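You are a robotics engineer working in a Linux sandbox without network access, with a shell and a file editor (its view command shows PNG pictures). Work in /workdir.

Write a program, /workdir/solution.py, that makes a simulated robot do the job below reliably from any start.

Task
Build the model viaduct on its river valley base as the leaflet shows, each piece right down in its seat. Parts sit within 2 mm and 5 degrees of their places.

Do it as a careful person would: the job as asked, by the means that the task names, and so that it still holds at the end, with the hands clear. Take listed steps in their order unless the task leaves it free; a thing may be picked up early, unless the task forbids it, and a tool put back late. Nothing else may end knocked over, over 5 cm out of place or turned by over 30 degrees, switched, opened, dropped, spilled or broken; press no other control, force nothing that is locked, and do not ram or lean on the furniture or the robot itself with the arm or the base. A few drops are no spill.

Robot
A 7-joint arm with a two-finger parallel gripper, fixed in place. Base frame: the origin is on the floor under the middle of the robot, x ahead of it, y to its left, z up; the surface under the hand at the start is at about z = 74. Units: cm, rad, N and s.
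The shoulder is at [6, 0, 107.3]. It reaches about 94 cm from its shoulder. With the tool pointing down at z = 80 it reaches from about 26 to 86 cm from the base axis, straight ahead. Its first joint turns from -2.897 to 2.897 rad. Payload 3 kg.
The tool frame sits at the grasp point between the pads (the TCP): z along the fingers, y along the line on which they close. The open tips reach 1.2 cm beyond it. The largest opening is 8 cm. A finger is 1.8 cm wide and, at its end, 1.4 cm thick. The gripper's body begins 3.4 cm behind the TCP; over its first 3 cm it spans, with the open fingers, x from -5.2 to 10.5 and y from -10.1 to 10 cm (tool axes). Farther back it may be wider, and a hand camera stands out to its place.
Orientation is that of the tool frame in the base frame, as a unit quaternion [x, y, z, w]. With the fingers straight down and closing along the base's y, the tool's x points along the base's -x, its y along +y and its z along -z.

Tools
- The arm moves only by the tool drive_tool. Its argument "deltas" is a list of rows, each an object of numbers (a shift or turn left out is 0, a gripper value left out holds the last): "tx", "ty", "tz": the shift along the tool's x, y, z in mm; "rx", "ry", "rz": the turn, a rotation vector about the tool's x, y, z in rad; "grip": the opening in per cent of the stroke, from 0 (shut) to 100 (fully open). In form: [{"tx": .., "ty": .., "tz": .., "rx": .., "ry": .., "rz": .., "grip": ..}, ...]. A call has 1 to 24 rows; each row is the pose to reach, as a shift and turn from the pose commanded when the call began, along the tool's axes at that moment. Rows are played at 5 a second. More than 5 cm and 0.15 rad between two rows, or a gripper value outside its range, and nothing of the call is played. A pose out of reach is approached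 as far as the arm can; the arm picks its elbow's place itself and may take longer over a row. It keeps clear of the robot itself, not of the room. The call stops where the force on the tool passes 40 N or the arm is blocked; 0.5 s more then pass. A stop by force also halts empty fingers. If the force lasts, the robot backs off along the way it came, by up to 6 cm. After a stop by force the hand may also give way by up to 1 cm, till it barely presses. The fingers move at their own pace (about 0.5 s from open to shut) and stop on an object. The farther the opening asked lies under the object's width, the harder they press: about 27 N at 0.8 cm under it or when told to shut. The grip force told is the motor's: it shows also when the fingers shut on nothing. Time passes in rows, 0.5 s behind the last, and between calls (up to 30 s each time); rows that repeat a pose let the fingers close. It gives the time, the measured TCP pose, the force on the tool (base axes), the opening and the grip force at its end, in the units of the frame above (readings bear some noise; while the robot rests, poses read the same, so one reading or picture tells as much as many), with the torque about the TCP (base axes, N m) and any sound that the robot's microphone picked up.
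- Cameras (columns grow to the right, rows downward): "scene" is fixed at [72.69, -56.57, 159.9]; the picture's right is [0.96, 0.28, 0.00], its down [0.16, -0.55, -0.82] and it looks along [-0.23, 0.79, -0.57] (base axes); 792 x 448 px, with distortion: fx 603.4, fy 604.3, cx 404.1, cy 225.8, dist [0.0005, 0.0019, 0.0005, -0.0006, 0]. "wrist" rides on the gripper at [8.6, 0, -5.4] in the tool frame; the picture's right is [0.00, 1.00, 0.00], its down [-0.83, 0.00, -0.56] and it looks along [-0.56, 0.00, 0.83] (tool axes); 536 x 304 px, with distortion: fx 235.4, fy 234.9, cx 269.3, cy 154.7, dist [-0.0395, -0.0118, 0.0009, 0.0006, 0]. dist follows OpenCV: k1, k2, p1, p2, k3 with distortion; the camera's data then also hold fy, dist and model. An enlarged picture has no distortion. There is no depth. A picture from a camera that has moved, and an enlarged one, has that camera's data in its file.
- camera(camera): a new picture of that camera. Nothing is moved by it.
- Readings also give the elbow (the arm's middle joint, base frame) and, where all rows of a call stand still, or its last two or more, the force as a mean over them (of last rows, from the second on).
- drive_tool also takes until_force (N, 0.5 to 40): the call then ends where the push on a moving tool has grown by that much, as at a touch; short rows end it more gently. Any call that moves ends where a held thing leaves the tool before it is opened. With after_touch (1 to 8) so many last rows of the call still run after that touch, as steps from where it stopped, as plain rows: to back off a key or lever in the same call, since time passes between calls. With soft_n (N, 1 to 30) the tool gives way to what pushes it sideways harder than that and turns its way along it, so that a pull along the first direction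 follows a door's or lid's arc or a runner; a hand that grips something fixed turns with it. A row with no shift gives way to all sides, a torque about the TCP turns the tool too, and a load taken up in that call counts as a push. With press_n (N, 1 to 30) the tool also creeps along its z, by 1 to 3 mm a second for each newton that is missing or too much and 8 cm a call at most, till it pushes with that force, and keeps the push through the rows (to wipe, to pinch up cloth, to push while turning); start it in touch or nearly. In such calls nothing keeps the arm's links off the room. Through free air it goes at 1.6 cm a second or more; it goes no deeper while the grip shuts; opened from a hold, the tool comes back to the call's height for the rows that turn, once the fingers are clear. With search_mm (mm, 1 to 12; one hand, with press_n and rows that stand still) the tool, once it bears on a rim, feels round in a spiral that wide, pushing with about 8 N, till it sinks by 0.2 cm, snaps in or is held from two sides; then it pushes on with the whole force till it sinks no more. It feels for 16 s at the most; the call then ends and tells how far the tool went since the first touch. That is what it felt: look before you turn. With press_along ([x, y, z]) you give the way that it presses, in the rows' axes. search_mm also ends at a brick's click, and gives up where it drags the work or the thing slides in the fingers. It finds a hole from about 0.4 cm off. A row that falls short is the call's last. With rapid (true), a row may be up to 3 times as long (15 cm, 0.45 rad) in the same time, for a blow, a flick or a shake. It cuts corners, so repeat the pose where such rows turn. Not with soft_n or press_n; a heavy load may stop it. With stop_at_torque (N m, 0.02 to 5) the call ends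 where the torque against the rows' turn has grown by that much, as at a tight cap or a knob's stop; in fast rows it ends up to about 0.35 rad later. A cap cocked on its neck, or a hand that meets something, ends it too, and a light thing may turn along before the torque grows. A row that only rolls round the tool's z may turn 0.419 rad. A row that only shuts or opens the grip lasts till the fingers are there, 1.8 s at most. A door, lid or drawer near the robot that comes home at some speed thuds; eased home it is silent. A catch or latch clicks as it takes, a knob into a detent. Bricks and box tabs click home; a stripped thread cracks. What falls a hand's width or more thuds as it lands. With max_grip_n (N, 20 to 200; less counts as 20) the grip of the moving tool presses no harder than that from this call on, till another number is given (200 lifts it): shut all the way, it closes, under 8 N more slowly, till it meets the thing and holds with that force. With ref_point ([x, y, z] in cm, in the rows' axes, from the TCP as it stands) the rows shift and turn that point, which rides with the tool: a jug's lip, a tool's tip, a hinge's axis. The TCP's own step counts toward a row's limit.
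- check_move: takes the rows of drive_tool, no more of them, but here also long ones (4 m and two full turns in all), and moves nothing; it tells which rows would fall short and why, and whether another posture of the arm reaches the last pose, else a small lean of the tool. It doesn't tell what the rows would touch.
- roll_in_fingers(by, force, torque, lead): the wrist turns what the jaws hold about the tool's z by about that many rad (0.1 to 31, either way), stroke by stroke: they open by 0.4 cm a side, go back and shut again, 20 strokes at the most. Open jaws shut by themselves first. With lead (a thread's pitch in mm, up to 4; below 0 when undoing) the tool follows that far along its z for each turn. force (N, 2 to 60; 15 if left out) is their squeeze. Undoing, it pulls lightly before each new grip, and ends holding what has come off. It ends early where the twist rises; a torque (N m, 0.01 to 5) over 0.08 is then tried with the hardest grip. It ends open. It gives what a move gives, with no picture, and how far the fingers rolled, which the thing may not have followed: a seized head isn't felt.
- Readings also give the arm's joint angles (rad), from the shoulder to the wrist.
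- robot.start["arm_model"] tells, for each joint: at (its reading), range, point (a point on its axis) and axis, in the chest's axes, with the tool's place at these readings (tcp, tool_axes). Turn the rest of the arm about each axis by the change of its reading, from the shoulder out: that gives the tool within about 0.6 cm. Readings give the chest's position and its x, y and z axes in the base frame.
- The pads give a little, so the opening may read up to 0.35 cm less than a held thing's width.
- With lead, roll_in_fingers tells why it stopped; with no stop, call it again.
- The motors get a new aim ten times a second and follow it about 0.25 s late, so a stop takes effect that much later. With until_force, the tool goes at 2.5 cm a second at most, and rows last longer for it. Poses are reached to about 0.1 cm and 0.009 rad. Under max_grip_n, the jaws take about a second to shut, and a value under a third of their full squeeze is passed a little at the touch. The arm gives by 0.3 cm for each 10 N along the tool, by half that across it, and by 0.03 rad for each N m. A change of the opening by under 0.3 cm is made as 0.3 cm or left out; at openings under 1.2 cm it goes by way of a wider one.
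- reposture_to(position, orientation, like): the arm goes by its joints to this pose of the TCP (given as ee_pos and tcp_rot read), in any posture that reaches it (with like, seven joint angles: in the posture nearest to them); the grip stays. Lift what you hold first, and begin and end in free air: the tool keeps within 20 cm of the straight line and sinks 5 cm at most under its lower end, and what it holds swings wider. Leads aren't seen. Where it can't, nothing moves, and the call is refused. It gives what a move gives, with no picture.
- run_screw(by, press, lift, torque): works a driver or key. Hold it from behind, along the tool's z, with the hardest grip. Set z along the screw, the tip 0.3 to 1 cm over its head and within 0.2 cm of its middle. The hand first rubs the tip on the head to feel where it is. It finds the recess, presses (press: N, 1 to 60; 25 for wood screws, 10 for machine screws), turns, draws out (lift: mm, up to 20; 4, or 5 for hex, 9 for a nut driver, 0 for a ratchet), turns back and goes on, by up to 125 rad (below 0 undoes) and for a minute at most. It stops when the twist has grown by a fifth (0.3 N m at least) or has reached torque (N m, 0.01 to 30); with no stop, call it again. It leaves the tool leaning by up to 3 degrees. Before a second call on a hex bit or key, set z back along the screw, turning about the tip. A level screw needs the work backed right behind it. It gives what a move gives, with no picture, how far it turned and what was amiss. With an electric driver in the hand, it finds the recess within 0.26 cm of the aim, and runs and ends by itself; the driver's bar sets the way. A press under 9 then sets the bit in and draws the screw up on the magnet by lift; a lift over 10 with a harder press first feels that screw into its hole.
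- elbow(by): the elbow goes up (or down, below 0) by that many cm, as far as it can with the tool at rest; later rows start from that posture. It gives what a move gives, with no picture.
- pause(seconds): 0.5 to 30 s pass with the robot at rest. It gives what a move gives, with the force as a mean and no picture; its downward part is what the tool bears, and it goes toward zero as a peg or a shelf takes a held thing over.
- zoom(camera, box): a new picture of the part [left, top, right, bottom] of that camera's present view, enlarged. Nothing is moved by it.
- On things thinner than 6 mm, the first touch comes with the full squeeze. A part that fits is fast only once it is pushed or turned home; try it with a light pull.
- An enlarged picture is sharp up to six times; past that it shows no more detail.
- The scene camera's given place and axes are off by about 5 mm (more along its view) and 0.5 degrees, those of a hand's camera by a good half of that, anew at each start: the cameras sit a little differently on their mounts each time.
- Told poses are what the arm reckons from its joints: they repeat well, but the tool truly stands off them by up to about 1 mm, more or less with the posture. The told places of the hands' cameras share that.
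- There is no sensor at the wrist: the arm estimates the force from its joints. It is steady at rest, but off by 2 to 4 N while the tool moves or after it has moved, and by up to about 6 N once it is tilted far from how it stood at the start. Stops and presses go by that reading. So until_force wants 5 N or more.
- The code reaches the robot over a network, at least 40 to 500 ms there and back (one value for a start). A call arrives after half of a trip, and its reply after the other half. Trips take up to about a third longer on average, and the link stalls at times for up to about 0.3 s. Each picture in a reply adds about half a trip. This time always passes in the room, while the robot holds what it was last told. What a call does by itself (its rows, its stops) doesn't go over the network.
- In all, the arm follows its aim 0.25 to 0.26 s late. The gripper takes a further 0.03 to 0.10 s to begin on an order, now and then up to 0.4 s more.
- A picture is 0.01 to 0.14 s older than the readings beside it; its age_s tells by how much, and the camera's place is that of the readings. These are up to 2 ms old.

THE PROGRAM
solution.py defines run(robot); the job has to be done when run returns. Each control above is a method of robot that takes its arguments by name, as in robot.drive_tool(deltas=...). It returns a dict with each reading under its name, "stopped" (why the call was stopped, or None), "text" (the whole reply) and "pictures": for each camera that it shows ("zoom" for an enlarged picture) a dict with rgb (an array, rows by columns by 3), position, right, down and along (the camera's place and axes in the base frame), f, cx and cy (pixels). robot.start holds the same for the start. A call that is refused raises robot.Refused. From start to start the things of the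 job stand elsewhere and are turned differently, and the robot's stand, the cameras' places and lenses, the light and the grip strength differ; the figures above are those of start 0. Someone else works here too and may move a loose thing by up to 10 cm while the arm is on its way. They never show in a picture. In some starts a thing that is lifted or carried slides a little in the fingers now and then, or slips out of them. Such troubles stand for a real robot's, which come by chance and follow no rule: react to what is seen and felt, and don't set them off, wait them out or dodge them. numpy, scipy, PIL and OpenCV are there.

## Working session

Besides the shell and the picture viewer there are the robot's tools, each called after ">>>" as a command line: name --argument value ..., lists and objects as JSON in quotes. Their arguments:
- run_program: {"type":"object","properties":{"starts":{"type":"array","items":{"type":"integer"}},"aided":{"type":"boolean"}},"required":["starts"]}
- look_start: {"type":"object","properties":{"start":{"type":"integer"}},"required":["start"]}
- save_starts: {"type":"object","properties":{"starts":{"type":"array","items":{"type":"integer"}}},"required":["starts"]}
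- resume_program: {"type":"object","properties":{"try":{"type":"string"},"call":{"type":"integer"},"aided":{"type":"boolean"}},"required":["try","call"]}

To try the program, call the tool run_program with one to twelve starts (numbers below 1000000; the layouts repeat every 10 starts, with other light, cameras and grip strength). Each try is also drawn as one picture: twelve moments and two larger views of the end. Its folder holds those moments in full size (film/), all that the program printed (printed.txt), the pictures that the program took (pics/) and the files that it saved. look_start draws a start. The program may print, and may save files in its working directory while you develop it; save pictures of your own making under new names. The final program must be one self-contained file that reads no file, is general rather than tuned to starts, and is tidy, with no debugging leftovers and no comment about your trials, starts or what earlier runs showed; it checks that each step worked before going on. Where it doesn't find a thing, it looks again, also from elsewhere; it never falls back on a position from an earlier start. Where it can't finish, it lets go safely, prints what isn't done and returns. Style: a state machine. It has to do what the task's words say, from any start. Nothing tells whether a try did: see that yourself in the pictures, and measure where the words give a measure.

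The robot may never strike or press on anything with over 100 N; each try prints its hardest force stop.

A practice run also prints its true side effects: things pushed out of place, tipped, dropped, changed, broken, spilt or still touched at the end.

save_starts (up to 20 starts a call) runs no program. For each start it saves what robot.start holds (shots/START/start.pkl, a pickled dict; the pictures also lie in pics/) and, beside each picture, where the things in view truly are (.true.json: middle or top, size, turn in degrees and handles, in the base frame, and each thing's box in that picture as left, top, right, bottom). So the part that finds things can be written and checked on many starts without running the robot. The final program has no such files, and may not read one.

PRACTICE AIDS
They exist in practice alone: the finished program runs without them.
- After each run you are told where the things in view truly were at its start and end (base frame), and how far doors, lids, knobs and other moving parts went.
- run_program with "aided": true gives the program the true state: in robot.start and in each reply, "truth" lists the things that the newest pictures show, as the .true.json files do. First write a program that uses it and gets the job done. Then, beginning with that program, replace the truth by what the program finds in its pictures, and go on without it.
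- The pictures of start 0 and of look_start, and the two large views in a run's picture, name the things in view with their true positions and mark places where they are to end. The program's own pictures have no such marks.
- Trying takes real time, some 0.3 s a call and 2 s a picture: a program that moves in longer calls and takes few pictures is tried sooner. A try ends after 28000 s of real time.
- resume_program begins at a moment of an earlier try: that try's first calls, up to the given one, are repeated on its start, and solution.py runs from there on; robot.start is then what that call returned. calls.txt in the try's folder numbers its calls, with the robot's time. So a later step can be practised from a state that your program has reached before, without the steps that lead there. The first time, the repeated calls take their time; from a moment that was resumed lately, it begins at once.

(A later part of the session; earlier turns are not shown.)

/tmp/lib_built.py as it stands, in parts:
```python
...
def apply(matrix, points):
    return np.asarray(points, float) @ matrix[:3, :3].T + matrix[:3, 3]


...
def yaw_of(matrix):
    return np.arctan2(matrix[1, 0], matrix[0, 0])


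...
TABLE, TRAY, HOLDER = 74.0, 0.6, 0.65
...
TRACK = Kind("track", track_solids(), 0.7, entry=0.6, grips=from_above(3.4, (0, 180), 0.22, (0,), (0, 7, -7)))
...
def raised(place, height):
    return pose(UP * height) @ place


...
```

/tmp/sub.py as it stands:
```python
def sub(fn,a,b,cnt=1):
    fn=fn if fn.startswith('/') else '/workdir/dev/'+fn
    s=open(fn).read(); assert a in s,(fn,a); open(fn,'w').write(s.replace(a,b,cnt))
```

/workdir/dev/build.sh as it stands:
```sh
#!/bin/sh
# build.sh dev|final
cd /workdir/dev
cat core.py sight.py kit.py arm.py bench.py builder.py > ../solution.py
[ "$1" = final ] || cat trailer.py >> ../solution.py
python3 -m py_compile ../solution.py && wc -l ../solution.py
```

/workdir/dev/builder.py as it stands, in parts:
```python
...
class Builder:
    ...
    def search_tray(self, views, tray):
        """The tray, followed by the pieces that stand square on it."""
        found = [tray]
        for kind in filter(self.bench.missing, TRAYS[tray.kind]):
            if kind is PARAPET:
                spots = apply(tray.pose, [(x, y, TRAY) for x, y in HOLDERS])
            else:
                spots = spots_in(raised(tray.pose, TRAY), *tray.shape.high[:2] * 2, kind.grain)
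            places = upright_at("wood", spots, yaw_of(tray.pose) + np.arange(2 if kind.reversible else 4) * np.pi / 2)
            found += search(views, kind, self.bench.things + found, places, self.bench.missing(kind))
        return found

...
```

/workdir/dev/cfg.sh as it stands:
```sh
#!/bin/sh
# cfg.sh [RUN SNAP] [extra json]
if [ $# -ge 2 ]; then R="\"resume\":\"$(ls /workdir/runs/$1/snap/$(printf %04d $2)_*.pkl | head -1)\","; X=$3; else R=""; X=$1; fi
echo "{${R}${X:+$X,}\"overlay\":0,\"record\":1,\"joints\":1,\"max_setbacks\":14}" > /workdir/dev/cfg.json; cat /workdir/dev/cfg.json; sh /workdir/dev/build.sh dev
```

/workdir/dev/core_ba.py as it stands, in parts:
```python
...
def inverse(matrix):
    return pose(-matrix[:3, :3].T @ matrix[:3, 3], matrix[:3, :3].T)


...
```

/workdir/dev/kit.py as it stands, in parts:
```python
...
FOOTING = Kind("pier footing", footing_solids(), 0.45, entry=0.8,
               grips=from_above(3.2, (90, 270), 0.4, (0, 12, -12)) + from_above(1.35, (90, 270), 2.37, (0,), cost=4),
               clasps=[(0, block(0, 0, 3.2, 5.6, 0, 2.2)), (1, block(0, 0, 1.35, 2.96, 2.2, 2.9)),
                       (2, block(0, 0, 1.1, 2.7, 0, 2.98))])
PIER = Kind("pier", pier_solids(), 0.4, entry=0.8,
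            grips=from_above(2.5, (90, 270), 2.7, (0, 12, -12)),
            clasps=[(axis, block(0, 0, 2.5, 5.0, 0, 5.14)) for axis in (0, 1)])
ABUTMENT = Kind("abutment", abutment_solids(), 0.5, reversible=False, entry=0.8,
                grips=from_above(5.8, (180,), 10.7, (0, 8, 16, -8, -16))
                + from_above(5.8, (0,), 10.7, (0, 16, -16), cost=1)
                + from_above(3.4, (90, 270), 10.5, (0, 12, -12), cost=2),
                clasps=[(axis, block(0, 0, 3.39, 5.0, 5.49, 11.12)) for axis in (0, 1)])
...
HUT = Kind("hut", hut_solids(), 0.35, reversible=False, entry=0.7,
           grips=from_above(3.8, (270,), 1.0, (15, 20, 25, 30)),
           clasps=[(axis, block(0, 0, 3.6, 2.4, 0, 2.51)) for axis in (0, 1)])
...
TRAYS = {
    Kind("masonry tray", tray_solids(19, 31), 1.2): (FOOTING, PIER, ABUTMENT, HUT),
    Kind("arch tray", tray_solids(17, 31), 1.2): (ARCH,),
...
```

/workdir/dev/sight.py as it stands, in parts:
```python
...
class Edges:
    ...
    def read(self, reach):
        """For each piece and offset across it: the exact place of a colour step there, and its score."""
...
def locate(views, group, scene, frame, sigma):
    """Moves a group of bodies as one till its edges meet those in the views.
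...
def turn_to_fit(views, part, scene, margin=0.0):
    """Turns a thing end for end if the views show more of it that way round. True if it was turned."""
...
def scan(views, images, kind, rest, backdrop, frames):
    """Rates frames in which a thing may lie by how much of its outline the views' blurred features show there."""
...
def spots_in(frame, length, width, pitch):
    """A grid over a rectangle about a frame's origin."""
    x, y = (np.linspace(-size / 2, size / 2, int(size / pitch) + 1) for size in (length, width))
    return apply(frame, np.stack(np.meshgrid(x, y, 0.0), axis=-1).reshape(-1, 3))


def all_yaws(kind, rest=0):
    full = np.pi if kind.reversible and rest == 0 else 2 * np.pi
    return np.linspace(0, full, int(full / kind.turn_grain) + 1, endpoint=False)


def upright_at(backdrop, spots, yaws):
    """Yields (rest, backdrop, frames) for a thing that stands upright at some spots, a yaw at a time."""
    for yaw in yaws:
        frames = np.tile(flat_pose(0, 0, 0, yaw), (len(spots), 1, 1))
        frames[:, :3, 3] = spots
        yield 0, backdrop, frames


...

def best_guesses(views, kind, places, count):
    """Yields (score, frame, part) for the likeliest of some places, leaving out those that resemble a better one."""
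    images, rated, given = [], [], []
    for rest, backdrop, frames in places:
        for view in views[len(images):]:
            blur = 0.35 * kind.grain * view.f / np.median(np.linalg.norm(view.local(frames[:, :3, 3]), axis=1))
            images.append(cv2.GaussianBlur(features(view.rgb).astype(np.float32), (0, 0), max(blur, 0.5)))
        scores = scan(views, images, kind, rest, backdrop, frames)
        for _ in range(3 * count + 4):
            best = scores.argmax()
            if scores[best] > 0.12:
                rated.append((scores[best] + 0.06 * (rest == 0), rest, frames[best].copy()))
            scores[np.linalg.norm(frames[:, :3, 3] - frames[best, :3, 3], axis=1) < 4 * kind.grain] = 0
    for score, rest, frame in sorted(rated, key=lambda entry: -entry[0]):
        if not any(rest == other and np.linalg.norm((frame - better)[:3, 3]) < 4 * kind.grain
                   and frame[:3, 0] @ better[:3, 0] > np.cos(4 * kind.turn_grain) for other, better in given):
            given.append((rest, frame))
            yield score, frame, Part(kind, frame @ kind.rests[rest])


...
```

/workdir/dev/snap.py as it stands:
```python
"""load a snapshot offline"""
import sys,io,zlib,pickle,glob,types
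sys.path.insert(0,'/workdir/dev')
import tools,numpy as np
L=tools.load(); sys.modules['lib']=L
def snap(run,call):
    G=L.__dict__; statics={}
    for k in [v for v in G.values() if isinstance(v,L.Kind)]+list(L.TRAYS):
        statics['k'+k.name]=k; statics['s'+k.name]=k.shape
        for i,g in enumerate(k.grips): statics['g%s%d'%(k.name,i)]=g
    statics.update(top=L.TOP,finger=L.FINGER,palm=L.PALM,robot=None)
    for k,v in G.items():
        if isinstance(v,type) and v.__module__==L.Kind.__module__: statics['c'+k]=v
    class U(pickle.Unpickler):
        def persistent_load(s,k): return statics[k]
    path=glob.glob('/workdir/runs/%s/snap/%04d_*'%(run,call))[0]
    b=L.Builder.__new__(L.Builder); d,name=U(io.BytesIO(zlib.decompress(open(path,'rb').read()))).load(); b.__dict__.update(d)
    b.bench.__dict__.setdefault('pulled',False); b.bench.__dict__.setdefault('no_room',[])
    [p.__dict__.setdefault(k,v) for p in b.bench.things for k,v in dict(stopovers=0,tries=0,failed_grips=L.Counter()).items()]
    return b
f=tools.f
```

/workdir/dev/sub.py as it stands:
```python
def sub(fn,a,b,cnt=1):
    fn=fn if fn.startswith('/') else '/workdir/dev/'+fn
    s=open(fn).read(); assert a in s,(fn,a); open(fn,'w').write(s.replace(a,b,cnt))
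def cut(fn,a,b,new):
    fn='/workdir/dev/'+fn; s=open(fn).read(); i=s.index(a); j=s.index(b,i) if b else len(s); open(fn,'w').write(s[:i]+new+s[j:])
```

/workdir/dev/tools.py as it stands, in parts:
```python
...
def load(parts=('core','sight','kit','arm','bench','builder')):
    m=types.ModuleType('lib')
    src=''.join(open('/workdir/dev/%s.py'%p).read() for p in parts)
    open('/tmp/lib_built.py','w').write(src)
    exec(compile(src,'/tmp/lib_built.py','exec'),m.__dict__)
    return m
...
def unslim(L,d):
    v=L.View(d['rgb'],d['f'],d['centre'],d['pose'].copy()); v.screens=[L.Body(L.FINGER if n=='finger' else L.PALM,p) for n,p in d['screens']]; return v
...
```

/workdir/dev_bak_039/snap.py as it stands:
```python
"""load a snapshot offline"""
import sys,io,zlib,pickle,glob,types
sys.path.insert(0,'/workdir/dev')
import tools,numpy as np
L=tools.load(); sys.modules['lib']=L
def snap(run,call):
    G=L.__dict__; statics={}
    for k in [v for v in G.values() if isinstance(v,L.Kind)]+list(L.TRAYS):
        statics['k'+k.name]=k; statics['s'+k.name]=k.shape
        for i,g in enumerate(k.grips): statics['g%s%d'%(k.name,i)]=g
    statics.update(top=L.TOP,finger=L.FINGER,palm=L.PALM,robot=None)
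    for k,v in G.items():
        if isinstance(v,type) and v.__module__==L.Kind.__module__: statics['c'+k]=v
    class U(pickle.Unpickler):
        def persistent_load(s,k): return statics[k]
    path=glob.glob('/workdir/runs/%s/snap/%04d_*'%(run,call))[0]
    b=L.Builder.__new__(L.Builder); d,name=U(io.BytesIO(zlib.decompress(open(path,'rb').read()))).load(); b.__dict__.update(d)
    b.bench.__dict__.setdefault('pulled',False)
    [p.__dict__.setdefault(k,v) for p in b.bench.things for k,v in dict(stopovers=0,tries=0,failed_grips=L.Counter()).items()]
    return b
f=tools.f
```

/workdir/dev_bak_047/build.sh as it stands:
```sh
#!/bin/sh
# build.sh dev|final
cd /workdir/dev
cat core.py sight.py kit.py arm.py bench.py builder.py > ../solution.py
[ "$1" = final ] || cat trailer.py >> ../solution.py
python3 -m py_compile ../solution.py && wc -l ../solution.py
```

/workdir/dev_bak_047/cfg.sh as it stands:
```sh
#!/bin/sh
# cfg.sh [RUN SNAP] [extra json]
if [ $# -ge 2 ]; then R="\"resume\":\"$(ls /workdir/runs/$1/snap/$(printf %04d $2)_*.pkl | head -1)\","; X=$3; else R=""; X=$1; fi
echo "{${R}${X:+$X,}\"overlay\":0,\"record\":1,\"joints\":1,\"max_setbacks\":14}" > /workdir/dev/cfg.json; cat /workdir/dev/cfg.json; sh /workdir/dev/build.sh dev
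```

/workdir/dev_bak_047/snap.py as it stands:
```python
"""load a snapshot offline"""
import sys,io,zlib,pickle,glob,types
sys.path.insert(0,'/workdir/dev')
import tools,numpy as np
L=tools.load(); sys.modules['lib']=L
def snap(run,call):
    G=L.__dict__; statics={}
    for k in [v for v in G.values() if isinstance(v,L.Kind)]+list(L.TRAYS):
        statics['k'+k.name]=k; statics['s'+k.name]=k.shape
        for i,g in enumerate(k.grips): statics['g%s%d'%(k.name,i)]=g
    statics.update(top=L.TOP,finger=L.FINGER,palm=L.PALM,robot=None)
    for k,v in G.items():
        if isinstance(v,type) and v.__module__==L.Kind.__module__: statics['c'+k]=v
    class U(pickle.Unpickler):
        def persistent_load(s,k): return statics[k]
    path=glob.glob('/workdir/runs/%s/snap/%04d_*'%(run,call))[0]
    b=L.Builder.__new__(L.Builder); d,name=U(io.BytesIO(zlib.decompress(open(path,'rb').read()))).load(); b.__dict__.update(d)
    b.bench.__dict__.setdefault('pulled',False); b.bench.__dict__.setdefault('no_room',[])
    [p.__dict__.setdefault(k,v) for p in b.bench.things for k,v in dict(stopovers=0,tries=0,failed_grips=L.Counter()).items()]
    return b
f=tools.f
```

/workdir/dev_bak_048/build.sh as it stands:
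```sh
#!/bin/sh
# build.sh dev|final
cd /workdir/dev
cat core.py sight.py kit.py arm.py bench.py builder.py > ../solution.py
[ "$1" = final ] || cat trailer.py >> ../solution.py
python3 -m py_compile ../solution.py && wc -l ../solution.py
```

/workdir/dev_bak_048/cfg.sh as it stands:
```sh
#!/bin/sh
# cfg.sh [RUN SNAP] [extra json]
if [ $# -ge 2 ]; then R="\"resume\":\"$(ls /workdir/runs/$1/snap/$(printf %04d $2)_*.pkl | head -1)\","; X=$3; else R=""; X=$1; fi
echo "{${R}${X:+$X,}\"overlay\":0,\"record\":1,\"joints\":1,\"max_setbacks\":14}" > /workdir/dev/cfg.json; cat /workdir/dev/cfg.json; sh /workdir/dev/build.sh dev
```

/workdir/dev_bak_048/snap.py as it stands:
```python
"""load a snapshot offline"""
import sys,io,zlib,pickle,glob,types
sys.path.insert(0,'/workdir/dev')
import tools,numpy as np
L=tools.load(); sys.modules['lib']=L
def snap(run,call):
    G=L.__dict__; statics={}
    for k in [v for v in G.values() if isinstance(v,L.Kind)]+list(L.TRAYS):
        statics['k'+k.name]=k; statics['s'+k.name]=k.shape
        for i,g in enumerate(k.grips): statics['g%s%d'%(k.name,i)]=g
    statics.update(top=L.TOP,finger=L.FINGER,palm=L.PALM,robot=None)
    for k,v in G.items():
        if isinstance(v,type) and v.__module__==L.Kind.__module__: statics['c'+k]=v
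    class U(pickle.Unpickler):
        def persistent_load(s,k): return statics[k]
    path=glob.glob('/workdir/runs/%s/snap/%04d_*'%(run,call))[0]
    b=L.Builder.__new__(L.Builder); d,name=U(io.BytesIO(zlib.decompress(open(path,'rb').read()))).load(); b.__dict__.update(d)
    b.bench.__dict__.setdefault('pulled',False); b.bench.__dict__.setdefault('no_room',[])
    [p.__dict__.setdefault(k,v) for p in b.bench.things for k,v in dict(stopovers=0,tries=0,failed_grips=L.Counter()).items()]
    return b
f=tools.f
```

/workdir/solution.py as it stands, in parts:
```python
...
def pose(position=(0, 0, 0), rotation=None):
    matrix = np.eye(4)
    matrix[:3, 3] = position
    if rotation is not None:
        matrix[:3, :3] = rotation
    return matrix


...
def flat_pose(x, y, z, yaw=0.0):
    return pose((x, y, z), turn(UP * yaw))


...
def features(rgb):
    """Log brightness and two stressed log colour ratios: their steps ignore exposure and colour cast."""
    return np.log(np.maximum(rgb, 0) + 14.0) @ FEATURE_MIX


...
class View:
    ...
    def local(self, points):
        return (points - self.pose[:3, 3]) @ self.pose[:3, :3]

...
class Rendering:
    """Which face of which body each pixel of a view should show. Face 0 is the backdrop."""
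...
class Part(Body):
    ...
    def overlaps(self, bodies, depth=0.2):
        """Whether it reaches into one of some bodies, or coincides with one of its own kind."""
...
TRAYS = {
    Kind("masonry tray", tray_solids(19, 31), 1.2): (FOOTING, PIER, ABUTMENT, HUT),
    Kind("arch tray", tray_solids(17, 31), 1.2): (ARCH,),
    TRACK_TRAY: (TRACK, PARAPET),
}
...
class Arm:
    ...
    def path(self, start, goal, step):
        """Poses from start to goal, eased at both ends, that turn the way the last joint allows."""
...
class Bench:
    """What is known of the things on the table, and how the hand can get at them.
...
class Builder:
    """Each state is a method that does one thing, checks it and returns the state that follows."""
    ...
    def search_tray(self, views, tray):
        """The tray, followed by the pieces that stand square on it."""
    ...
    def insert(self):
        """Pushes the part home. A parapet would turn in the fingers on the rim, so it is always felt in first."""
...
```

```bash
cd /workdir; cp solution.py /tmp/sol_before.py; python3 - <<'E'
import sys; sys.path.insert(0,'/workdir/dev')
from sub import *
cut('sight.py','def best_guesses(',None,'''def unexplained(view, scene, blur):
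    """A view's blurred features, less most of what the known things account for."""
    known = Rendering(view, scene)
    rest = features(view.rgb) - 0.75 * known.features[known.labels]
    return cv2.GaussianBlur(rest.astype(np.float32), (0, 0), max(blur, 0.5))


def best_guesses(views, kind, scene, places, count):
    """Yields (score, frame, part) for the likeliest of some places.

    Each guess rules out those that resemble it, and makes those round it less likely."""
    images, rated = [], []
    for rest, backdrop, frames in places:
        for view in views[len(images):]:
            distance = np.median(np.linalg.norm(view.local(frames[:, :3, 3]), axis=1))
            images.append(unexplained(view, scene, 0.35 * kind.grain * view.f / distance))
        scores = scan(views, images, kind, rest, backdrop, frames)
        for _ in range(3 * count + 4):
            best = scores.argmax()
            if scores[best] > 0.12:
                rated.append((scores[best] + 0.06 * (rest == 0), rest, frames[best].copy()))
            scores[np.linalg.norm(frames[:, :3, 3] - frames[best, :3, 3], axis=1) < 4 * kind.grain] = 0
    scores, rests, frames = (np.array([entry[column] for entry in rated]) for column in range(3))
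    while (scores > 0).any():
        score, rest, frame = rated[scores.argmax()]
        apart = np.linalg.norm(frames[:, :3, 3] - frame[:3, 3], axis=1)
        aligned = frames[:, :3, 0] @ frame[:3, 0] > np.cos(4 * kind.turn_grain)
        scores[(rests == rest) & aligned & (apart < 4 * kind.grain)] = 0
        scores -= 0.03 * (apart < 0.7 * kind.shape.radius)
        yield score, frame, Part(kind, frame @ kind.rests[rest])


def search(views, kind, scene, places, count=1, tilt=0.0, least=0.45):
    """Finds up to `count` things of a kind that lie clear of the known ones, at some places or tilted a little more."""
    guesses = (guess for guess in best_guesses(views, kind, scene, places, count)
               if not guess[2].overlaps(scene, 0.2 + 8 * tilt))
    slack = 0.6 * kind.grain
    sigma = np.array([max(slack, kind.shape.radius / 14), slack, 0.04 + 3 * tilt, tilt, tilt, 0.7 * kind.turn_grain])
    fitted = []
    for score, frame, part in islice(guesses, 3 * count + (45 if tilt else 6)):
        quality = locate(views, [part], scene, frame, sigma)
        if tilt and quality > 0.28:
            quality = locate(views, [part], scene, frame, sigma)
        fitted.append((score + quality, frame, part))
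    found = []
    for rating, frame, part in sorted(fitted, key=lambda entry: -entry[0]):
        if len(found) < count and rating > least and not part.overlaps(scene + found):
            if locate(views, [part], scene + found, frame, sigma / 2.5) > least:
                if not kind.reversible:
                    turn_to_fit(views, part, scene + found)
                found.append(part)
    return found
''')
E
sh dev/build.sh dev; cat dev/tools.py | head -20
cat > /tmp/sv.py <<'E'
import sys,glob,time,pickle,zlib; sys.path.insert(0,'/workdir/dev')
from snap import *
from itertools import product
K=tools.kinds(L)
for run in sys.argv[1:]:
    p=sorted(glob.glob('/workdir/runs/%s/dbg/*_cal.pkl'%run))[1]
    r=pickle.loads(zlib.decompress(open(p,'rb').read())); views=[tools.unslim(L,v) for v in r['views']]
    T=[L.Part(K[n],p) for n,p,g in r['scene']]
    b=L.Builder.__new__(L.Builder); bench=b.bench=L.Bench(None); bench.base=T[0]; t=time.time()
    spots = L.spots_in(bench.base.pose @ L.flat_pose(0, -8, 0), 110, 50, 1.5); tries=0
    for tray_kind, kinds in L.TRAYS.items():
        best, places = [], L.upright_at("table", spots, L.all_yaws(tray_kind))
        guesses = L.search(views, tray_kind, bench.things, places, 3, least=0.2)
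        for tray, end in product(guesses, tray_kind.ends):
            best = max(best, b.search_tray(views, L.Part(tray_kind, tray.pose @ end)), key=len); tries+=1
            if len(best) > sum(map(bench.missing, kinds)): break
        if best:
            bench.trays.append(best[0]); bench.loose += best[1:]; spots = spots[best[0].distance(spots, 6.0) > 5]
    d=[min([np.linalg.norm(x.middle-y.middle)+(0 if x.kind.reversible or x.kind is L.HUT else 9*(x.pose[:3,0]@y.pose[:3,0]<0)) for y in bench.things if y.kind is x.kind]+[99]) for x in T]
    print(run,len(T),len(bench.things),'worst %.2f'%max(d),T[int(np.argmax(d))].kind.name,'tries',tries,'%.0fs'%(time.time()-t),flush=True)
E
(OMP_NUM_THREADS=1 python3 /tmp/sv.py $(ls runs | grep 043_) > /tmp/ev1.txt 2>&1 & OMP_NUM_THREADS=1 python3 /tmp/sv.py $(ls runs | grep 048_) > /tmp/ev2.txt 2>&1; wait); cat /tmp/ev1.txt /tmp/ev2.txt
```

```text
2117 ../solution.py
"""dev-only drawing helpers; takes the module namespace of the built program"""
import numpy as np, cv2, pickle, os, time, types
def load(parts=('core','sight','kit','arm','bench','builder')):
    m=types.ModuleType('lib')
    src=''.join(open('/workdir/dev/%s.py'%p).read() for p in parts)
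    open('/tmp/lib_built.py','w').write(src)
    exec(compile(src,'/tmp/lib_built.py','exec'),m.__dict__)
    return m
def overlay(L,view,bodies,scale=2,group=None,text=None):
    R=L.Rendering(view,bodies)
    im=cv2.resize(view.rgb.astype(np.uint8),None,fx=scale,fy=scale,interpolation=cv2.INTER_CUBIC)
    group=[b for b in (group if group is not None else bodies) if b in R.first]
    if group:
        E=L.Edges(R,group)
        if len(E.points):
            s,w=L.nearest_steps(E.read(4),np.zeros(len(E.points)),1.6)
            for p,n,ww,tr in zip(view.project(E.points),E.normal,w/E.trust,E.trust):
                t=np.array([-n[1],n[0]])*3.5; f=lambda q:tuple(np.round(((q+.5)*scale-.5)*16).astype(int).tolist())
                cv2.line(im,f(p-t),f(p+t),((0,255,255) if tr==1 else (0,255,0)) if ww>.3 else ((255,0,0) if tr==1 else (255,0,255)),1,cv2.LINE_AA,4)
    if text: cv2.putText(im,text,(4,14),cv2.FONT_HERSHEY_SIMPLEX,.45,(0,0,0),3,cv2.LINE_AA); cv2.putText(im,text,(4,14),cv2.FONT_HERSHEY_SIMPLEX,.45,(255,255,0),1,cv2.LINE_AA)
043_start112 21 21 worst 0.03 pier tries 4 24s
043_start113 21 21 worst 0.02 pier tries 4 23s
043_start114 21 21 worst 0.01 pier tries 4 21s
043_start115 21 21 worst 0.00 parapet tries 4 21s
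043_start116 21 21 worst 0.02 pier tries 4 23s
043_start117 21 21 worst 0.01 pier tries 4 25s
043_start118 21 21 worst 0.04 pier tries 4 25s
043_start119 21 21 worst 0.01 hut tries 4 26s
043_start120 21 21 worst 1.86 track tries 4 26s
043_start121 21 21 worst 0.06 pier tries 4 30s
043_start122 21 21 worst 0.01 pier tries 4 32s
043_start123 21 21 worst 0.02 arch tries 4 31s
048_start100 21 21 worst 0.04 pier tries 4 25s
048_start101 21 21 worst 0.01 pier tries 4 23s
048_start102 21 21 worst 0.00 arch tries 4 21s
048_start103 21 21 worst 13.05 track tries 4 22s
048_start104 21 21 worst 0.02 pier tries 4 22s
048_start105 21 21 worst 0.05 pier tries 4 24s
048_start106 21 21 worst 0.01 track tries 4 24s
048_start107 21 21 worst 0.04 pier tries 4 26s
048_start108 21 21 worst 0.02 arch tries 4 26s
048_start109 21 21 worst 0.02 arch tries 4 29s
048_start110 21 21 worst 0.03 pier tries 4 32s
048_start111 21 21 worst 1.83 track tries 4 33s
```

```bash
cd /workdir; cat >> /tmp/sv.py <<'E'
    tt=lambda S:f(L.apply(L.inverse(next(x for x in S if x.kind is L.TRACK_TRAY).pose),next(x for x in S if x.kind is L.TRACK).middle),2)
    print('    track on tray: old',tt(T),'new',tt(bench.things))
    if os.environ.get('V'):
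        tray=bench.trays[-1]; kind=L.TRACK; scene=[x for x in bench.things if x.kind not in (L.TRACK,L.PARAPET)]
        spots = L.spots_in(L.raised(tray.pose, L.TRAY), *tray.shape.high[:2] * 2, kind.grain)
        places = L.upright_at("wood", spots, L.yaw_of(tray.pose) + np.arange(2) * np.pi / 2)
        sigma = np.array([max(.42, kind.shape.radius / 14), .42, 0.04, 0, 0, 0.7 * kind.turn_grain])
        for k,(sc,fr,p) in zip(range(9),L.best_guesses(views,kind,scene,places,1)):
            a=L.apply(L.inverse(tray.pose),p.middle); q=L.locate(views,[p],scene,fr,sigma); print('      %.2f'%sc,f(a,1),'q %.2f'%q,f(L.apply(L.inverse(tray.pose),p.middle),1))
E
sed -i '1s/^/import os\n/' /tmp/sv.py; V=1 python3 /tmp/sv.py 043_start120 048_start103 048_start111
```

```text
043_start120 21 21 worst 1.86 track tries 4 31s
    track on tray: old [1.84 -3.93 1.27] new [-0.02 -3.93 1.27]
      0.71 [-9.9 -3.6 1.3] q 0.31 [-10.2 -3.9 1.3]
      0.69 [-12.8 -3.6 1.3] q 0.36 [-11.0 -3.9 1.3]
      0.65 [7.8 -3.6 1.3] q 0.45 [8.1 -3.9 1.3]
      0.69 [-7.1 -3.6 1.3] q 0.26 [-7.2 -3.9 1.3]
      0.67 [2.8 -3.6 1.3] q 0.44 [1.9 -3.9 1.3]
      0.65 [-15.6 -3.6 1.3] q 0.28 [-15.3 -3.9 1.3]
      0.69 [-0.0 -3.6 1.3] q 0.69 [-0.0 -3.9 1.3]
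      0.27 [7.1 5.1 1.3] q 0.03 [7.0 5.1 1.3]
      0.21 [7.1 0.0 1.3] q 0.02 [6.9 0.0 1.3]
048_start103 21 21 worst 13.05 track tries 4 30s
    track on tray: old [-8.00 -3.96 1.26] new [5.05 -3.95 1.27]
      0.72 [-8.5 -3.6 1.3] q 0.48 [-8.0 -4.0 1.3]
      0.67 [2.1 -3.6 1.3] q 0.37 [1.8 -3.9 1.3]
      0.67 [-12.8 -3.6 1.3] q 0.35 [-12.5 -4.0 1.3]
      0.64 [8.5 -3.6 1.3] q 0.26 [8.6 -3.9 1.3]
      0.63 [12.1 -3.6 1.3] q 0.28 [11.7 -3.9 1.3]
      0.66 [-5.7 -3.6 1.3] q 0.54 [-2.9 -4.0 1.3]
      0.63 [5.0 -3.6 1.3] q 0.59 [5.1 -3.9 1.3]
      0.31 [7.1 5.1 1.3] q 0.03 [7.3 5.1 1.3]
      0.20 [22.0 -5.1 1.3] q 0.04 [21.3 -5.1 1.3]
048_start111 21 21 worst 1.83 track tries 4 32s
    track on tray: old [1.78 -3.93 1.27] new [-0.04 -3.94 1.27]
      0.64 [-12.1 -3.6 1.3] q 0.34 [-10.4 -3.9 1.3]
      0.61 [12.1 -4.3 1.3] q 0.28 [11.9 -3.9 1.3]
      0.62 [-9.2 -3.6 1.3] q 0.26 [-9.1 -3.9 1.3]
      0.61 [6.4 -3.6 1.3] q 0.45 [6.6 -3.9 1.3]
      0.62 [-14.9 -3.6 1.3] q 0.29 [-16.0 -3.9 1.3]
      0.62 [0.7 -4.3 1.3] q 0.72 [-0.0 -3.9 1.3]
      0.61 [-6.4 -3.6 1.3] q 0.54 [-3.0 -3.9 1.3]
      0.27 [22.0 5.8 1.3] q 0.06 [22.3 5.8 1.3]
      0.27 [21.3 -1.4 1.3] q 0.02 [21.2 -1.4 1.3]
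```

```bash
cd /workdir; python3 - <<'E'
import sys; sys.path.insert(0,'/workdir/dev')
from sub import *
sub('builder.py','''                spots = spots_in(raised(tray.pose, TRAY), *tray.shape.high[:2] * 2, kind.grain)
''','''                play = tray.shape.high - kind.shape.high * (kind is TRACK)
                spots = spots_in(raised(tray.pose, TRAY), *play[:2] * 2, kind.grain)
''')
E
sh dev/build.sh dev; (OMP_NUM_THREADS=1 python3 /tmp/sv.py $(ls runs | grep 043_) $(ls runs | grep 038_) > /tmp/ev1.txt 2>&1 & OMP_NUM_THREADS=1 python3 /tmp/sv.py $(ls runs | grep 048_) $(ls runs | grep 039_) > /tmp/ev2.txt 2>&1; wait); cat /tmp/ev1.txt /tmp/ev2.txt | paste - - | sed 's/track on tray//; s/ 1\.2[0-9]//g; s/ -3\.9[0-9]//g' | cut -c1-120
```

```text
2118 ../solution.py
Still running in the background as job /tmp/bash_jobs.1000/368582aa32d6 (pid 13411).
```

```bash
cat /tmp/bash_jobs.1000/368582aa32d6/stdout
```

```text
2118 ../solution.py
043_start112 21 21 worst 0.03 pier tries 4 34s	    : old [-0.02] new [-0.03]
043_start113 21 21 worst 0.02 pier tries 4 32s	    : old [-0.04] new [-0.04]
043_start114 21 21 worst 0.01 pier tries 4 30s	    : old [-0.03] new [-0.03]
043_start115 21 21 worst 0.00 track tries 4 30s	    : old [0.03] new [0.03]
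043_start116 21 21 worst 0.02 pier tries 4 31s	    : old [0.01] new [0.01]
043_start117 21 21 worst 0.01 pier tries 4 32s	    : old [-0.00] new [0.00]
043_start118 21 21 worst 0.04 pier tries 4 31s	    : old [-0.00] new [-0.01]
043_start119 21 21 worst 0.01 hut tries 4 32s	    : old [-0.02] new [-0.02]
043_start120 21 21 worst 1.86 track tries 4 32s	    : old [1.84] new [-0.02]
043_start121 21 21 worst 0.06 pier tries 4 33s	    : old [-0.03] new [-0.03]
043_start122 21 21 worst 0.01 pier tries 4 31s	    : old [-0.06] new [-0.06]
043_start123 21 21 worst 0.02 arch tries 4 30s	    : old [-0.03] new [-0.03]
038_start60 21 20 worst 7.99 pier tries 9 58s	    : old [-0.02] new [-0.02]
038_start61 21 21 worst 0.02 hut tries 4 29s	    : old [-0.02] new [-0.02]
038_start62 21 21 worst 0.00 track tries 4 31s	    : old [-0.02] new [-0.02]
038_start63 21 21 worst 0.04 pier tries 4 30s	    : old [-0.03] new [-0.03]
038_start64 21 21 worst 0.04 pier tries 4 30s	    : old [-0.02] new [-0.02]
038_start65 21 21 worst 0.01 arch tries 4 31s	    : old [0.01] new [0.01]
038_start66 21 21 worst 0.02 pier tries 4 29s	    : old [-0.00] new [-0.00]
038_start67 21 21 worst 0.04 arch tries 4 29s	    : old [-0.02] new [-0.02]
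038_start68 21 21 worst 0.02 arch tries 4 29s	    : old [0.00] new [0.00]
038_start69 21 21 worst 0.02 pier tries 4 30s	    : old [0.00] new [0.00]
048_start100 21 21 worst 0.04 pier tries 4 34s	    : old [-0.03] new [-0.03]
048_start101 21 21 worst 0.01 pier tries 4 31s	    : old [-0.01] new [-0.01]
048_start102 21 21 worst 0.00 track tries 4 30s	    : old [-0.02] new [-0.02]
048_start103 21 21 worst 7.98 track tries 4 29s	    : old [-8.00] new [-0.02]
048_start104 21 21 worst 0.02 pier tries 4 30s	    : old [-0.07] new [-0.07]
048_start105 21 21 worst 0.05 pier tries 4 30s	    : old [0.01] new [0.01]
048_start106 21 21 worst 0.01 arch tries 4 32s	    : old [-0.01] new [-0.01]
048_start107 21 21 worst 0.04 pier tries 4 31s	    : old [-0.00] new [-0.00]
048_start108 21 21 worst 0.02 arch tries 4 31s	    : old [-0.01] new [-0.01]
048_start109 21 21 worst 0.02 arch tries 4 32s	    : old [-0.02] new [-0.02]
048_start110 21 21 worst 0.03 pier tries 4 31s	    : old [-0.01] new [-0.01]
048_start111 21 21 worst 1.83 track tries 4 30s	    : old [1.78] new [-0.05]
039_start70 21 21 worst 0.34 pier tries 4 31s	    : old [-0.04] new [-0.05]
039_start71 21 21 worst 0.06 parapet tries 4 30s	    : old [-0.03] new [-0.03]
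039_start72 21 21 worst 0.01 arch tries 4 31s	    : old [-0.05] new [-0.05]
039_start73 21 21 worst 0.01 pier tries 4 31s	    : old [-0.03] new [-0.03]
039_start74 21 20 worst 8.02 pier tries 9 61s	    : old [-0.05] new [-0.05]
039_start75 21 21 worst 0.02 pier tries 4 30s	    : old [0.01] new [0.01]
039_start76 21 21 worst 0.02 arch tries 4 30s	    : old [-0.00] new [-0.00]
039_start77 21 21 worst 0.02 pier tries 4 30s	    : old [-0.02] new [-0.02]
039_start78 21 21 worst 0.01 pier tries 4 28s	    : old [-0.01] new [-0.01]
039_start79 21 21 worst 0.03 pier tries 4 29s	    : old [-0.02] new [-0.02]
039_start88 21 21 worst 0.01 hut tries 4 29s	    : old [-0.01] new [-0.01]
039_start89 21 21 worst 0.05 pier tries 4 29s	    : old [0.00] new [0.00]
```

```bash
cd /workdir; cat > /tmp/sv3.py <<'E'
import sys,glob,time,pickle,zlib; sys.path.insert(0,'/workdir/dev')
from snap import *
K=tools.kinds(L)
un0=L.unexplained
for run in sys.argv[1:]:
    p=sorted(glob.glob('/workdir/runs/%s/dbg/*_cal.pkl'%run))[1]
    r=pickle.loads(zlib.decompress(open(p,'rb').read())); views=[tools.unslim(L,v) for v in r['views']]
    T=[L.Part(K[n],p) for n,p,g in r['scene']]
    tray=T[1]; kind=L.PIER; scene=[T[0],tray]+[x for x in T if x.kind is L.FOOTING]; true=[x for x in T if x.kind is kind]
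    for name,u in (('res',un0),('raw',lambda v,s,b:un0(v,[],b))):
        L.unexplained=u
        spots = L.spots_in(L.raised(tray.pose, L.TRAY), *tray.shape.high[:2] * 2, kind.grain)
        places = L.upright_at("wood", spots, L.yaw_of(tray.pose) + np.arange(2) * np.pi / 2)
        sigma = np.array([.24,.24, 0.04, 0, 0, 0.7 * kind.turn_grain]); s=''
        for k,(sc,fr,p) in zip(range(14),L.best_guesses(views,kind,scene,places,2)):
            d=[np.linalg.norm(p.middle-x.middle) for x in true]
            if min(d)<1.5: s+=' [%d: %.2f #%d d%.1f q%.2f]'%(k,sc,np.argmin(d),min(d),L.locate(views,[p],scene,fr,sigma))
            elif k<3: s+=' (%.2f)'%sc
        print(run,name,s)
E
python3 /tmp/sv3.py 038_start60 039_start74 039_start70 043_start112 043_start121 048_start105
```

```text
038_start60 res  [0: 0.84 #0 d0.4 q0.66] [1: 0.57 #1 d0.6 q0.35] [2: 0.56 #0 d1.4 q0.26] [4: 0.49 #0 d1.4 q0.21] [10: 0.46 #0 d1.4 q0.30] [12: 0.35 #1 d1.1 q0.26]
038_start60 raw  [0: 0.84 #0 d0.4 q0.66] [1: 0.62 #1 d0.2 q0.53] [2: 0.56 #0 d1.4 q0.26] [6: 0.42 #1 d1.5 q0.22] [7: 0.45 #0 d1.4 q0.21] [12: 0.43 #0 d1.4 q0.30]
039_start74 res  [0: 0.81 #0 d0.3 q0.68] [1: 0.53 #1 d0.2 q0.41] [2: 0.50 #0 d1.3 q0.25] [4: 0.48 #0 d1.5 q0.20] [5: 0.45 #0 d1.4 q0.32]
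039_start74 raw  [0: 0.81 #0 d0.3 q0.68] [1: 0.62 #1 d0.2 q0.46] (0.48) [3: 0.47 #0 d1.5 q0.20] [6: 0.42 #1 d1.5 q0.19] [7: 0.46 #0 d1.3 q0.25] [11: 0.42 #0 d1.4 q0.32]
039_start70 res  [0: 0.87 #0 d0.3 q0.73] [1: 0.59 #1 d0.6 q0.41] (0.52) [3: 0.50 #0 d1.5 q0.20] [6: 0.41 #1 d1.1 q0.33]
039_start70 raw  [0: 0.87 #0 d0.3 q0.73] [1: 0.61 #1 d0.3 q0.59] (0.52) [3: 0.50 #0 d1.5 q0.20] [6: 0.42 #1 d1.4 q0.30] [11: 0.43 #0 d1.4 q0.22]
043_start112 res  [0: 0.82 #0 d0.3 q0.63] [1: 0.54 #1 d0.3 q0.61] (0.51) [3: 0.47 #0 d1.5 q0.14] [5: 0.45 #0 d1.4 q0.21] [6: 0.48 #0 d1.3 q0.30] [7: 0.39 #1 d1.4 q0.29]
043_start112 raw  [0: 0.77 #0 d0.4 q0.61] [1: 0.65 #1 d0.3 q0.59] [2: 0.47 #0 d1.4 q0.20] [6: 0.42 #1 d1.5 q0.16] [8: 0.44 #0 d1.3 q0.30] [9: 0.39 #1 d1.5 q0.20] [13: 0.42 #0 d1.4 q0.21]
043_start121 res  [0: 0.80 #0 d0.1 q0.68] [1: 0.58 #1 d0.2 q0.61] (0.51) [4: 0.43 #0 d1.5 q0.23] [13: 0.38 #1 d1.2 q0.26]
043_start121 raw  [0: 0.80 #0 d0.1 q0.68] [1: 0.60 #1 d0.5 q0.56] (0.50) [4: 0.45 #1 d1.2 q0.32] [6: 0.43 #0 d1.5 q0.23] [12: 0.42 #1 d1.2 q0.26]
048_start105 res  [0: 0.78 #0 d0.3 q0.74] [1: 0.59 #1 d0.3 q0.70] [2: 0.45 #0 d1.3 q0.35] [12: 0.40 #0 d1.5 q0.21]
048_start105 raw  [0: 0.78 #0 d0.3 q0.74] [1: 0.62 #1 d0.3 q0.69] (0.49) [3: 0.45 #0 d1.3 q0.35] [5: 0.43 #1 d1.4 q0.28] [11: 0.40 #0 d1.5 q0.21] [13: 0.39 #1 d1.5 q0.29]
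```

```bash
cd /workdir; cat > /tmp/sv4.py <<'E'
import sys,glob,time,pickle,zlib; sys.path.insert(0,'/workdir/dev')
from snap import *
K=tools.kinds(L)
loc0=L.locate; last={}
def loc(views,group,*a):
    q=loc0(views,group,*a); last.setdefault(group[0],[]).append(q); return q
L.locate=loc
orders={'old':(L.FOOTING,L.PIER,L.ABUTMENT,L.HUT),'new':(L.ABUTMENT,L.PIER,L.FOOTING,L.HUT)}
for run in sys.argv[1:]:
    p=sorted(glob.glob('/workdir/runs/%s/dbg/*_cal.pkl'%run))[1]
    r=pickle.loads(zlib.decompress(open(p,'rb').read())); views=[tools.unslim(L,v) for v in r['views']]
    T=[L.Part(K[n],p) for n,p,g in r['scene']]; s=run[-3:]
    for name,o in orders.items():
        if name=='old' and '6' not in run[-2:]: continue
        b=L.Builder.__new__(L.Builder); bench=b.bench=L.Bench(None); bench.base=T[0]; L.TRAYS[T[1].kind]=o
        F=b.search_tray(views,T[1])[1:]
        d=max(min([np.linalg.norm(x.middle-y.middle)+(0 if x.kind.reversible or x.kind is L.HUT else 9*(x.pose[:3,0]@y.pose[:3,0]<0)) for y in F if y.kind is x.kind]+[99]) for x in T if x.kind in o)
        s+=' | %s %d d%.2f '%(name,len(F),d)+' '.join('%s%.0f/%.0f'%(x.kind.name[-3:][0],100*last[x][0],100*last[x][1]) for x in F)
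    print(s,flush=True)
E
(OMP_NUM_THREADS=1 python3 /tmp/sv4.py $(ls runs | grep 038_) 043_start112 043_start118 043_start121 > /tmp/ev1.txt 2>&1 & OMP_NUM_THREADS=1 python3 /tmp/sv4.py $(ls runs | grep 039_) 048_start105 > /tmp/ev2.txt 2>&1; wait); cat /tmp/ev1.txt /tmp/ev2.txt
```

```text
t60 | old 6 d7.99 i68/68 i62/67 i64/64 e74/74 e65/85 h68/67 | new 6 d7.99 e74/74 e65/85 i64/65 i68/68 i62/67 h68/67
t61 | old 7 d0.02 i60/60 i62/66 i64/62 i50/57 e80/80 e61/80 h61/60 | new 7 d0.03 e80/80 e60/80 i68/64 i56/56 i60/60 i62/66 h61/60
t62 | old 7 d0.00 i65/64 i71/71 i70/65 i64/76 e80/80 e63/77 h73/72 | new 7 d0.00 e80/80 e63/77 i70/65 i64/76 i65/64 i71/71 h73/72
t63 | old 7 d0.04 i72/71 i72/78 i65/66 i62/70 e80/80 e60/78 h73/76 | new 7 d0.03 e80/80 e60/78 i65/62 i63/70 i72/71 i72/78 h73/76
t64 | old 7 d0.04 i74/74 i70/78 i66/66 i50/64 e76/76 e62/72 h73/73 | new 7 d0.04 e76/76 e62/72 i66/66 i51/65 i74/74 i70/78 h73/73
t65 | old 7 d0.00 i65/67 i66/69 i69/72 i61/60 e79/80 e63/77 h75/71 | new 7 d0.00 e79/80 e63/77 i69/71 i61/60 i65/67 i66/69 h75/71
t66 | old 7 d0.02 i61/62 i61/62 i70/68 i59/68 e79/80 e63/79 h72/71 | new 7 d0.02 e79/80 e63/79 i70/68 i59/68 i61/62 i61/62 h72/71
t67 | old 7 d0.02 i70/71 i71/72 i66/67 i57/63 e81/81 e70/84 h70/70 | new 7 d0.02 e81/81 e70/84 i66/67 i57/63 i70/71 i71/72 h70/70
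t68 | old 7 d0.01 i57/58 i58/57 i62/59 i51/53 e78/78 e59/76 h70/71 | new 7 d0.01 e78/78 e59/77 i62/59 i51/53 i57/58 i58/57 h70/71
t69 | old 7 d0.02 i69/67 i65/70 i72/72 i61/63 e81/81 e63/85 h79/79 | new 7 d0.05 e81/81 e64/87 i72/72 i57/68 i69/67 i65/70 h79/79
112 | new 7 d0.03 e77/77 e63/75 i64/65 i60/66 i61/61 i61/63 h80/83
118 | new 7 d0.04 e83/83 e65/85 i69/70 i63/73 i71/72 i74/75 h88/85
121 | new 7 d0.06 e78/80 e58/84 i68/66 i63/72 i66/65 i63/68 h51/52
t70 | new 7 d0.26 e76/77 e67/84 i71/73 i42/61 i73/71 i61/69 h78/79
t71 | new 7 d0.01 e78/79 e59/84 i64/70 i54/58 i63/63 i65/68 h67/70
t72 | new 7 d0.01 e80/79 e67/83 i78/76 i67/78 i79/79 i77/81 h74/75
t73 | new 7 d0.02 e78/80 e62/83 i70/70 i64/75 i69/71 i72/75 h64/66
t74 | new 7 d0.06 e76/75 e69/85 i71/70 i43/48 i71/71 i64/74 h71/70
t75 | new 7 d0.02 e79/79 e70/81 i68/70 i62/66 i70/70 i63/68 h70/68
t76 | old 7 d0.00 i77/77 i74/76 i75/78 i71/76 e80/79 e65/80 h73/71 | new 7 d0.00 e80/79 e65/80 i75/78 i71/76 i77/77 i74/76 h73/71
t77 | new 7 d0.02 e82/82 e70/87 i75/76 i69/74 i77/77 i76/78 h75/81
t78 | new 7 d0.01 e78/78 e62/79 i67/66 i50/47 i63/63 i58/60 h66/66
t79 | new 7 d0.01 e77/78 e65/81 i69/71 i65/70 i71/72 i74/76 h73/71
t88 | new 7 d0.01 e80/81 e63/80 i66/66 i59/64 i69/69 i70/69 h76/76
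t89 | new 7 d0.05 e77/78 e68/84 i65/69 i55/60 i65/63 i71/74 h67/62
105 | new 7 d0.05 e79/80 e69/84 i73/69 i70/76 i77/77 i83/82 h76/76
```

```bash
cd /workdir; python3 - <<'E'
import sys; sys.path.insert(0,'/workdir/dev')
from sub import *
sub('sight.py','best_guesses(views, kind, scene, places, count)\n               if','best_guesses(views, kind, scene if tilt else [], places, count)\n               if')
sub('sight.py','if tilt and quality > 0.28:','if 0.28 < quality < 0.6:')
sub('kit.py','(FOOTING, PIER, ABUTMENT, HUT),','(ABUTMENT, PIER, FOOTING, HUT),')
E
sed -i "s/if name=='old' and '6' not in run\[-2:\]: continue/if name=='old': continue/; s/100\*last\[x\]\[1\]/100*last[x][2 if .28<last[x][0]<.6 else 1]/" /tmp/sv4.py
sh dev/build.sh dev;(OMP_NUM_THREADS=1 python3 /tmp/sv4.py $(ls runs | grep 038_) $(ls runs | grep 043_) > /tmp/ev1.txt 2>&1 & OMP_NUM_THREADS=1 python3 /tmp/sv4.py $(ls runs | grep 039_)  $(ls runs | grep 048_) > /tmp/ev2.txt 2>&1; wait); cat /tmp/ev1.txt /tmp/ev2.txt | sed 's/| new//' | paste - -
```

```text
2118 ../solution.py
t60  7 d0.02 e74/74 e65/85 i64/65 i50/62 i68/68 i62/67 h68/67	t61  7 d0.02 e80/80 e60/79 i63/63 i50/58 i60/60 i62/66 h61/60
t62  7 d0.00 e80/80 e63/77 i70/65 i64/76 i65/64 i71/71 h74/68	t63  7 d0.01 e80/80 e60/80 i66/65 i63/70 i72/71 i72/78 h73/71
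t64  7 d0.02 e76/76 e62/72 i66/66 i53/62 i74/74 i70/78 h73/73	t65  7 d0.00 e79/80 e63/77 i69/71 i61/60 i65/67 i66/69 h75/71
t66  7 d0.02 e79/80 e63/79 i67/65 i59/72 i61/62 i61/62 h72/71	t67  7 d0.01 e81/81 e70/84 i66/67 i55/62 i70/71 i71/72 h70/70
t68  7 d0.01 e78/78 e59/77 i62/59 i51/57 i57/58 i58/57 h70/71	t69  7 d0.01 e81/81 e64/87 i72/72 i65/69 i69/67 i65/70 h79/79
112  7 d0.01 e77/77 e63/75 i64/65 i56/63 i61/61 i61/63 h80/83	113  7 d0.01 e80/81 e63/82 i67/69 i60/66 i63/63 i66/69 h68/62
114  7 d0.02 e77/77 e62/78 i68/73 i58/72 i75/75 i64/73 h75/75	115  7 d0.01 e82/82 e64/78 i66/69 i57/59 i65/64 i64/63 h70/72
116  7 d0.00 e79/79 e68/81 i67/68 i71/67 i60/61 i61/65 h77/78	117  7 d0.01 e79/78 e68/81 i71/71 i53/59 i68/66 i68/71 h71/71
118  7 d0.00 e83/83 e65/85 i69/70 i70/77 i71/72 i74/75 h88/85	119  7 d0.01 e77/77 e63/86 i64/64 i58/62 i61/60 i60/67 h53/64
120  7 d0.19 e78/78 e53/67 i68/69 i46/72 i72/73 i69/77 h66/66	121  7 d0.07 e78/80 e58/85 i68/66 i59/74 i66/65 i63/68 h64/67
122  7 d0.00 e79/79 e64/81 i67/68 i62/73 i77/77 i81/85 h81/81	123  7 d0.01 e80/80 e63/84 i65/73 i55/55 i68/67 i58/60 h72/67
t70  7 d0.01 e76/76 e67/84 i71/73 i62/73 i73/71 i61/69 h78/79	t71  7 d0.02 e78/79 e59/86 i64/70 i59/61 i63/63 i65/68 h67/68
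t72  7 d0.00 e80/79 e67/83 i78/76 i70/80 i79/79 i77/81 h74/75	t73  7 d0.01 e78/80 e62/83 i70/70 i67/72 i69/71 i72/75 h64/66
t74  7 d0.04 e76/75 e69/85 i71/70 i41/52 i71/71 i64/74 h71/70	t75  7 d0.01 e79/79 e70/81 i68/70 i65/69 i70/70 i63/68 h70/68
t76  7 d0.00 e80/79 e65/80 i75/78 i71/76 i77/77 i74/76 h73/71	t77  7 d0.00 e82/82 e70/87 i73/74 i68/76 i77/77 i76/78 h83/83
t78  7 d0.03 e78/78 e62/79 i64/71 i50/53 i63/63 i58/60 h66/66	t79  7 d0.01 e77/78 e65/83 i72/71 i65/70 i71/72 i74/76 h73/71
t88  7 d0.01 e80/81 e63/80 i66/66 i59/72 i69/69 i70/69 h76/76	t89  7 d0.02 e77/78 e68/84 i65/69 i50/60 i71/72 i65/63 h67/62
100  7 d0.04 e78/78 e68/87 i76/76 i55/59 i67/67 i63/70 h69/68	101  7 d0.02 e82/84 e60/81 i70/71 i57/70 i74/75 i75/78 h81/80
102  7 d0.01 e77/78 e56/65 i61/63 i56/70 i56/57 i64/66 h71/66	103  7 d0.02 e82/82 e60/76 i54/59 i48/56 i62/62 i62/63 h71/70
104  7 d0.01 e74/75 e59/75 i74/75 i60/78 i82/83 i74/80 h72/71	105  7 d0.00 e79/80 e69/84 i73/69 i69/74 i77/77 i83/82 h76/76
106  7 d0.00 e84/83 e68/83 i68/70 i67/68 i78/76 i77/79 h78/75	107  7 d0.02 e80/80 e67/82 i65/69 i54/61 i63/64 i64/67 h66/66
108  7 d0.01 e77/78 e64/83 i64/67 i68/74 i77/76 i77/78 h73/74	109  7 d0.02 e81/81 e62/84 i71/65 i59/56 i62/62 i61/66 h64/64
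110  7 d0.02 e75/75 e61/84 i63/65 i46/59 i58/59 i62/66 h59/59	111  7 d0.01 e76/76 e59/77 i69/63 i53/57 i64/64 i63/68 h66/64
```

```bash
cd /workdir; P=048_start; (OMP_NUM_THREADS=1 python3 dev/rs.py ${P}101:092 ${P}103:179 ${P}109:098 ${P}100:118 ${P}106:125 ${P}108:176 ${P}108:177 ${P}104:137 ${P}104:142 ${P}111:114 > /tmp/ev1.txt 2>&1 &  OMP_NUM_THREADS=1 python3 dev/rs.py ${P}111:264 ${P}101:101 ${P}103:187 ${P}109:108 ${P}100:145 ${P}111:177 ${P}111:211 > /tmp/ev2.txt 2>&1; wait); cat /tmp/ev1.txt /tmp/ev2.txt
```

```text
048_start101:092 arch [35 69 75] r14 49s was [] now [('[32.2 63.0 80.3]', 3, '19', 'q0.74')]
048_start103:179 arch [51 42 75] r14 35s was [] now [('[54.5 40.1 79.1]', 0, '22', 'q0.63')]
048_start109:098 abutment [55 50 75] r14 66s was [] now []
048_start100:118 arch [44 58 75] r14 38s was [] now []
048_start106:125 arch [37 66 75] r14 38s was [] now []
048_start108:176 arch [27 70 75] r14 34s was [] now []
048_start108:177 parapet [27 70 75] r14 29s was [] now []
048_start104:137 parapet [35 69 75] r14 25s was [] now []
048_start104:142 parapet [26 60 75] r22 51s was [] now []
048_start111:114 parapet [28 69 75] r14 23s was [] now []
048_start111:264 arch [42 62 75] r14 48s was [] now []
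048_start101:101 arch [35 69 75] r22 72s was [] now [('[32.1 63.0 80.3]', 3, '18', 'q0.78')]
048_start103:187 arch [51 42 75] r22 66s was [] now [('[54.5 40.1 79.1]', 0, '22', 'q0.76')]
048_start109:108 abutment [55 50 75] r22 101s was [] now []
048_start100:145 parapet [44 58 75] r22 59s was [] now []
048_start111:177 parapet [23 55 75] r22 49s was [] now [('[22.3 54.7 75.9]', 0, '1', 'q0.45')]
048_start111:211 parapet [25 57 75] r14 22s was [] now []
```

```bash
cd /workdir; sh dev/cfg.sh '"hook":"hk_stress","count":2,"seed":7,"steps":[0,1,2,4,5,6,7,8,9,12,16],"upto":0.85'
```

```text
{"hook":"hk_stress","count":2,"seed":7,"steps":[0,1,2,4,5,6,7,8,9,12,16],"upto":0.85,"overlay":0,"record":1,"joints":1,"max_setbacks":14}
2118 ../solution.py
```

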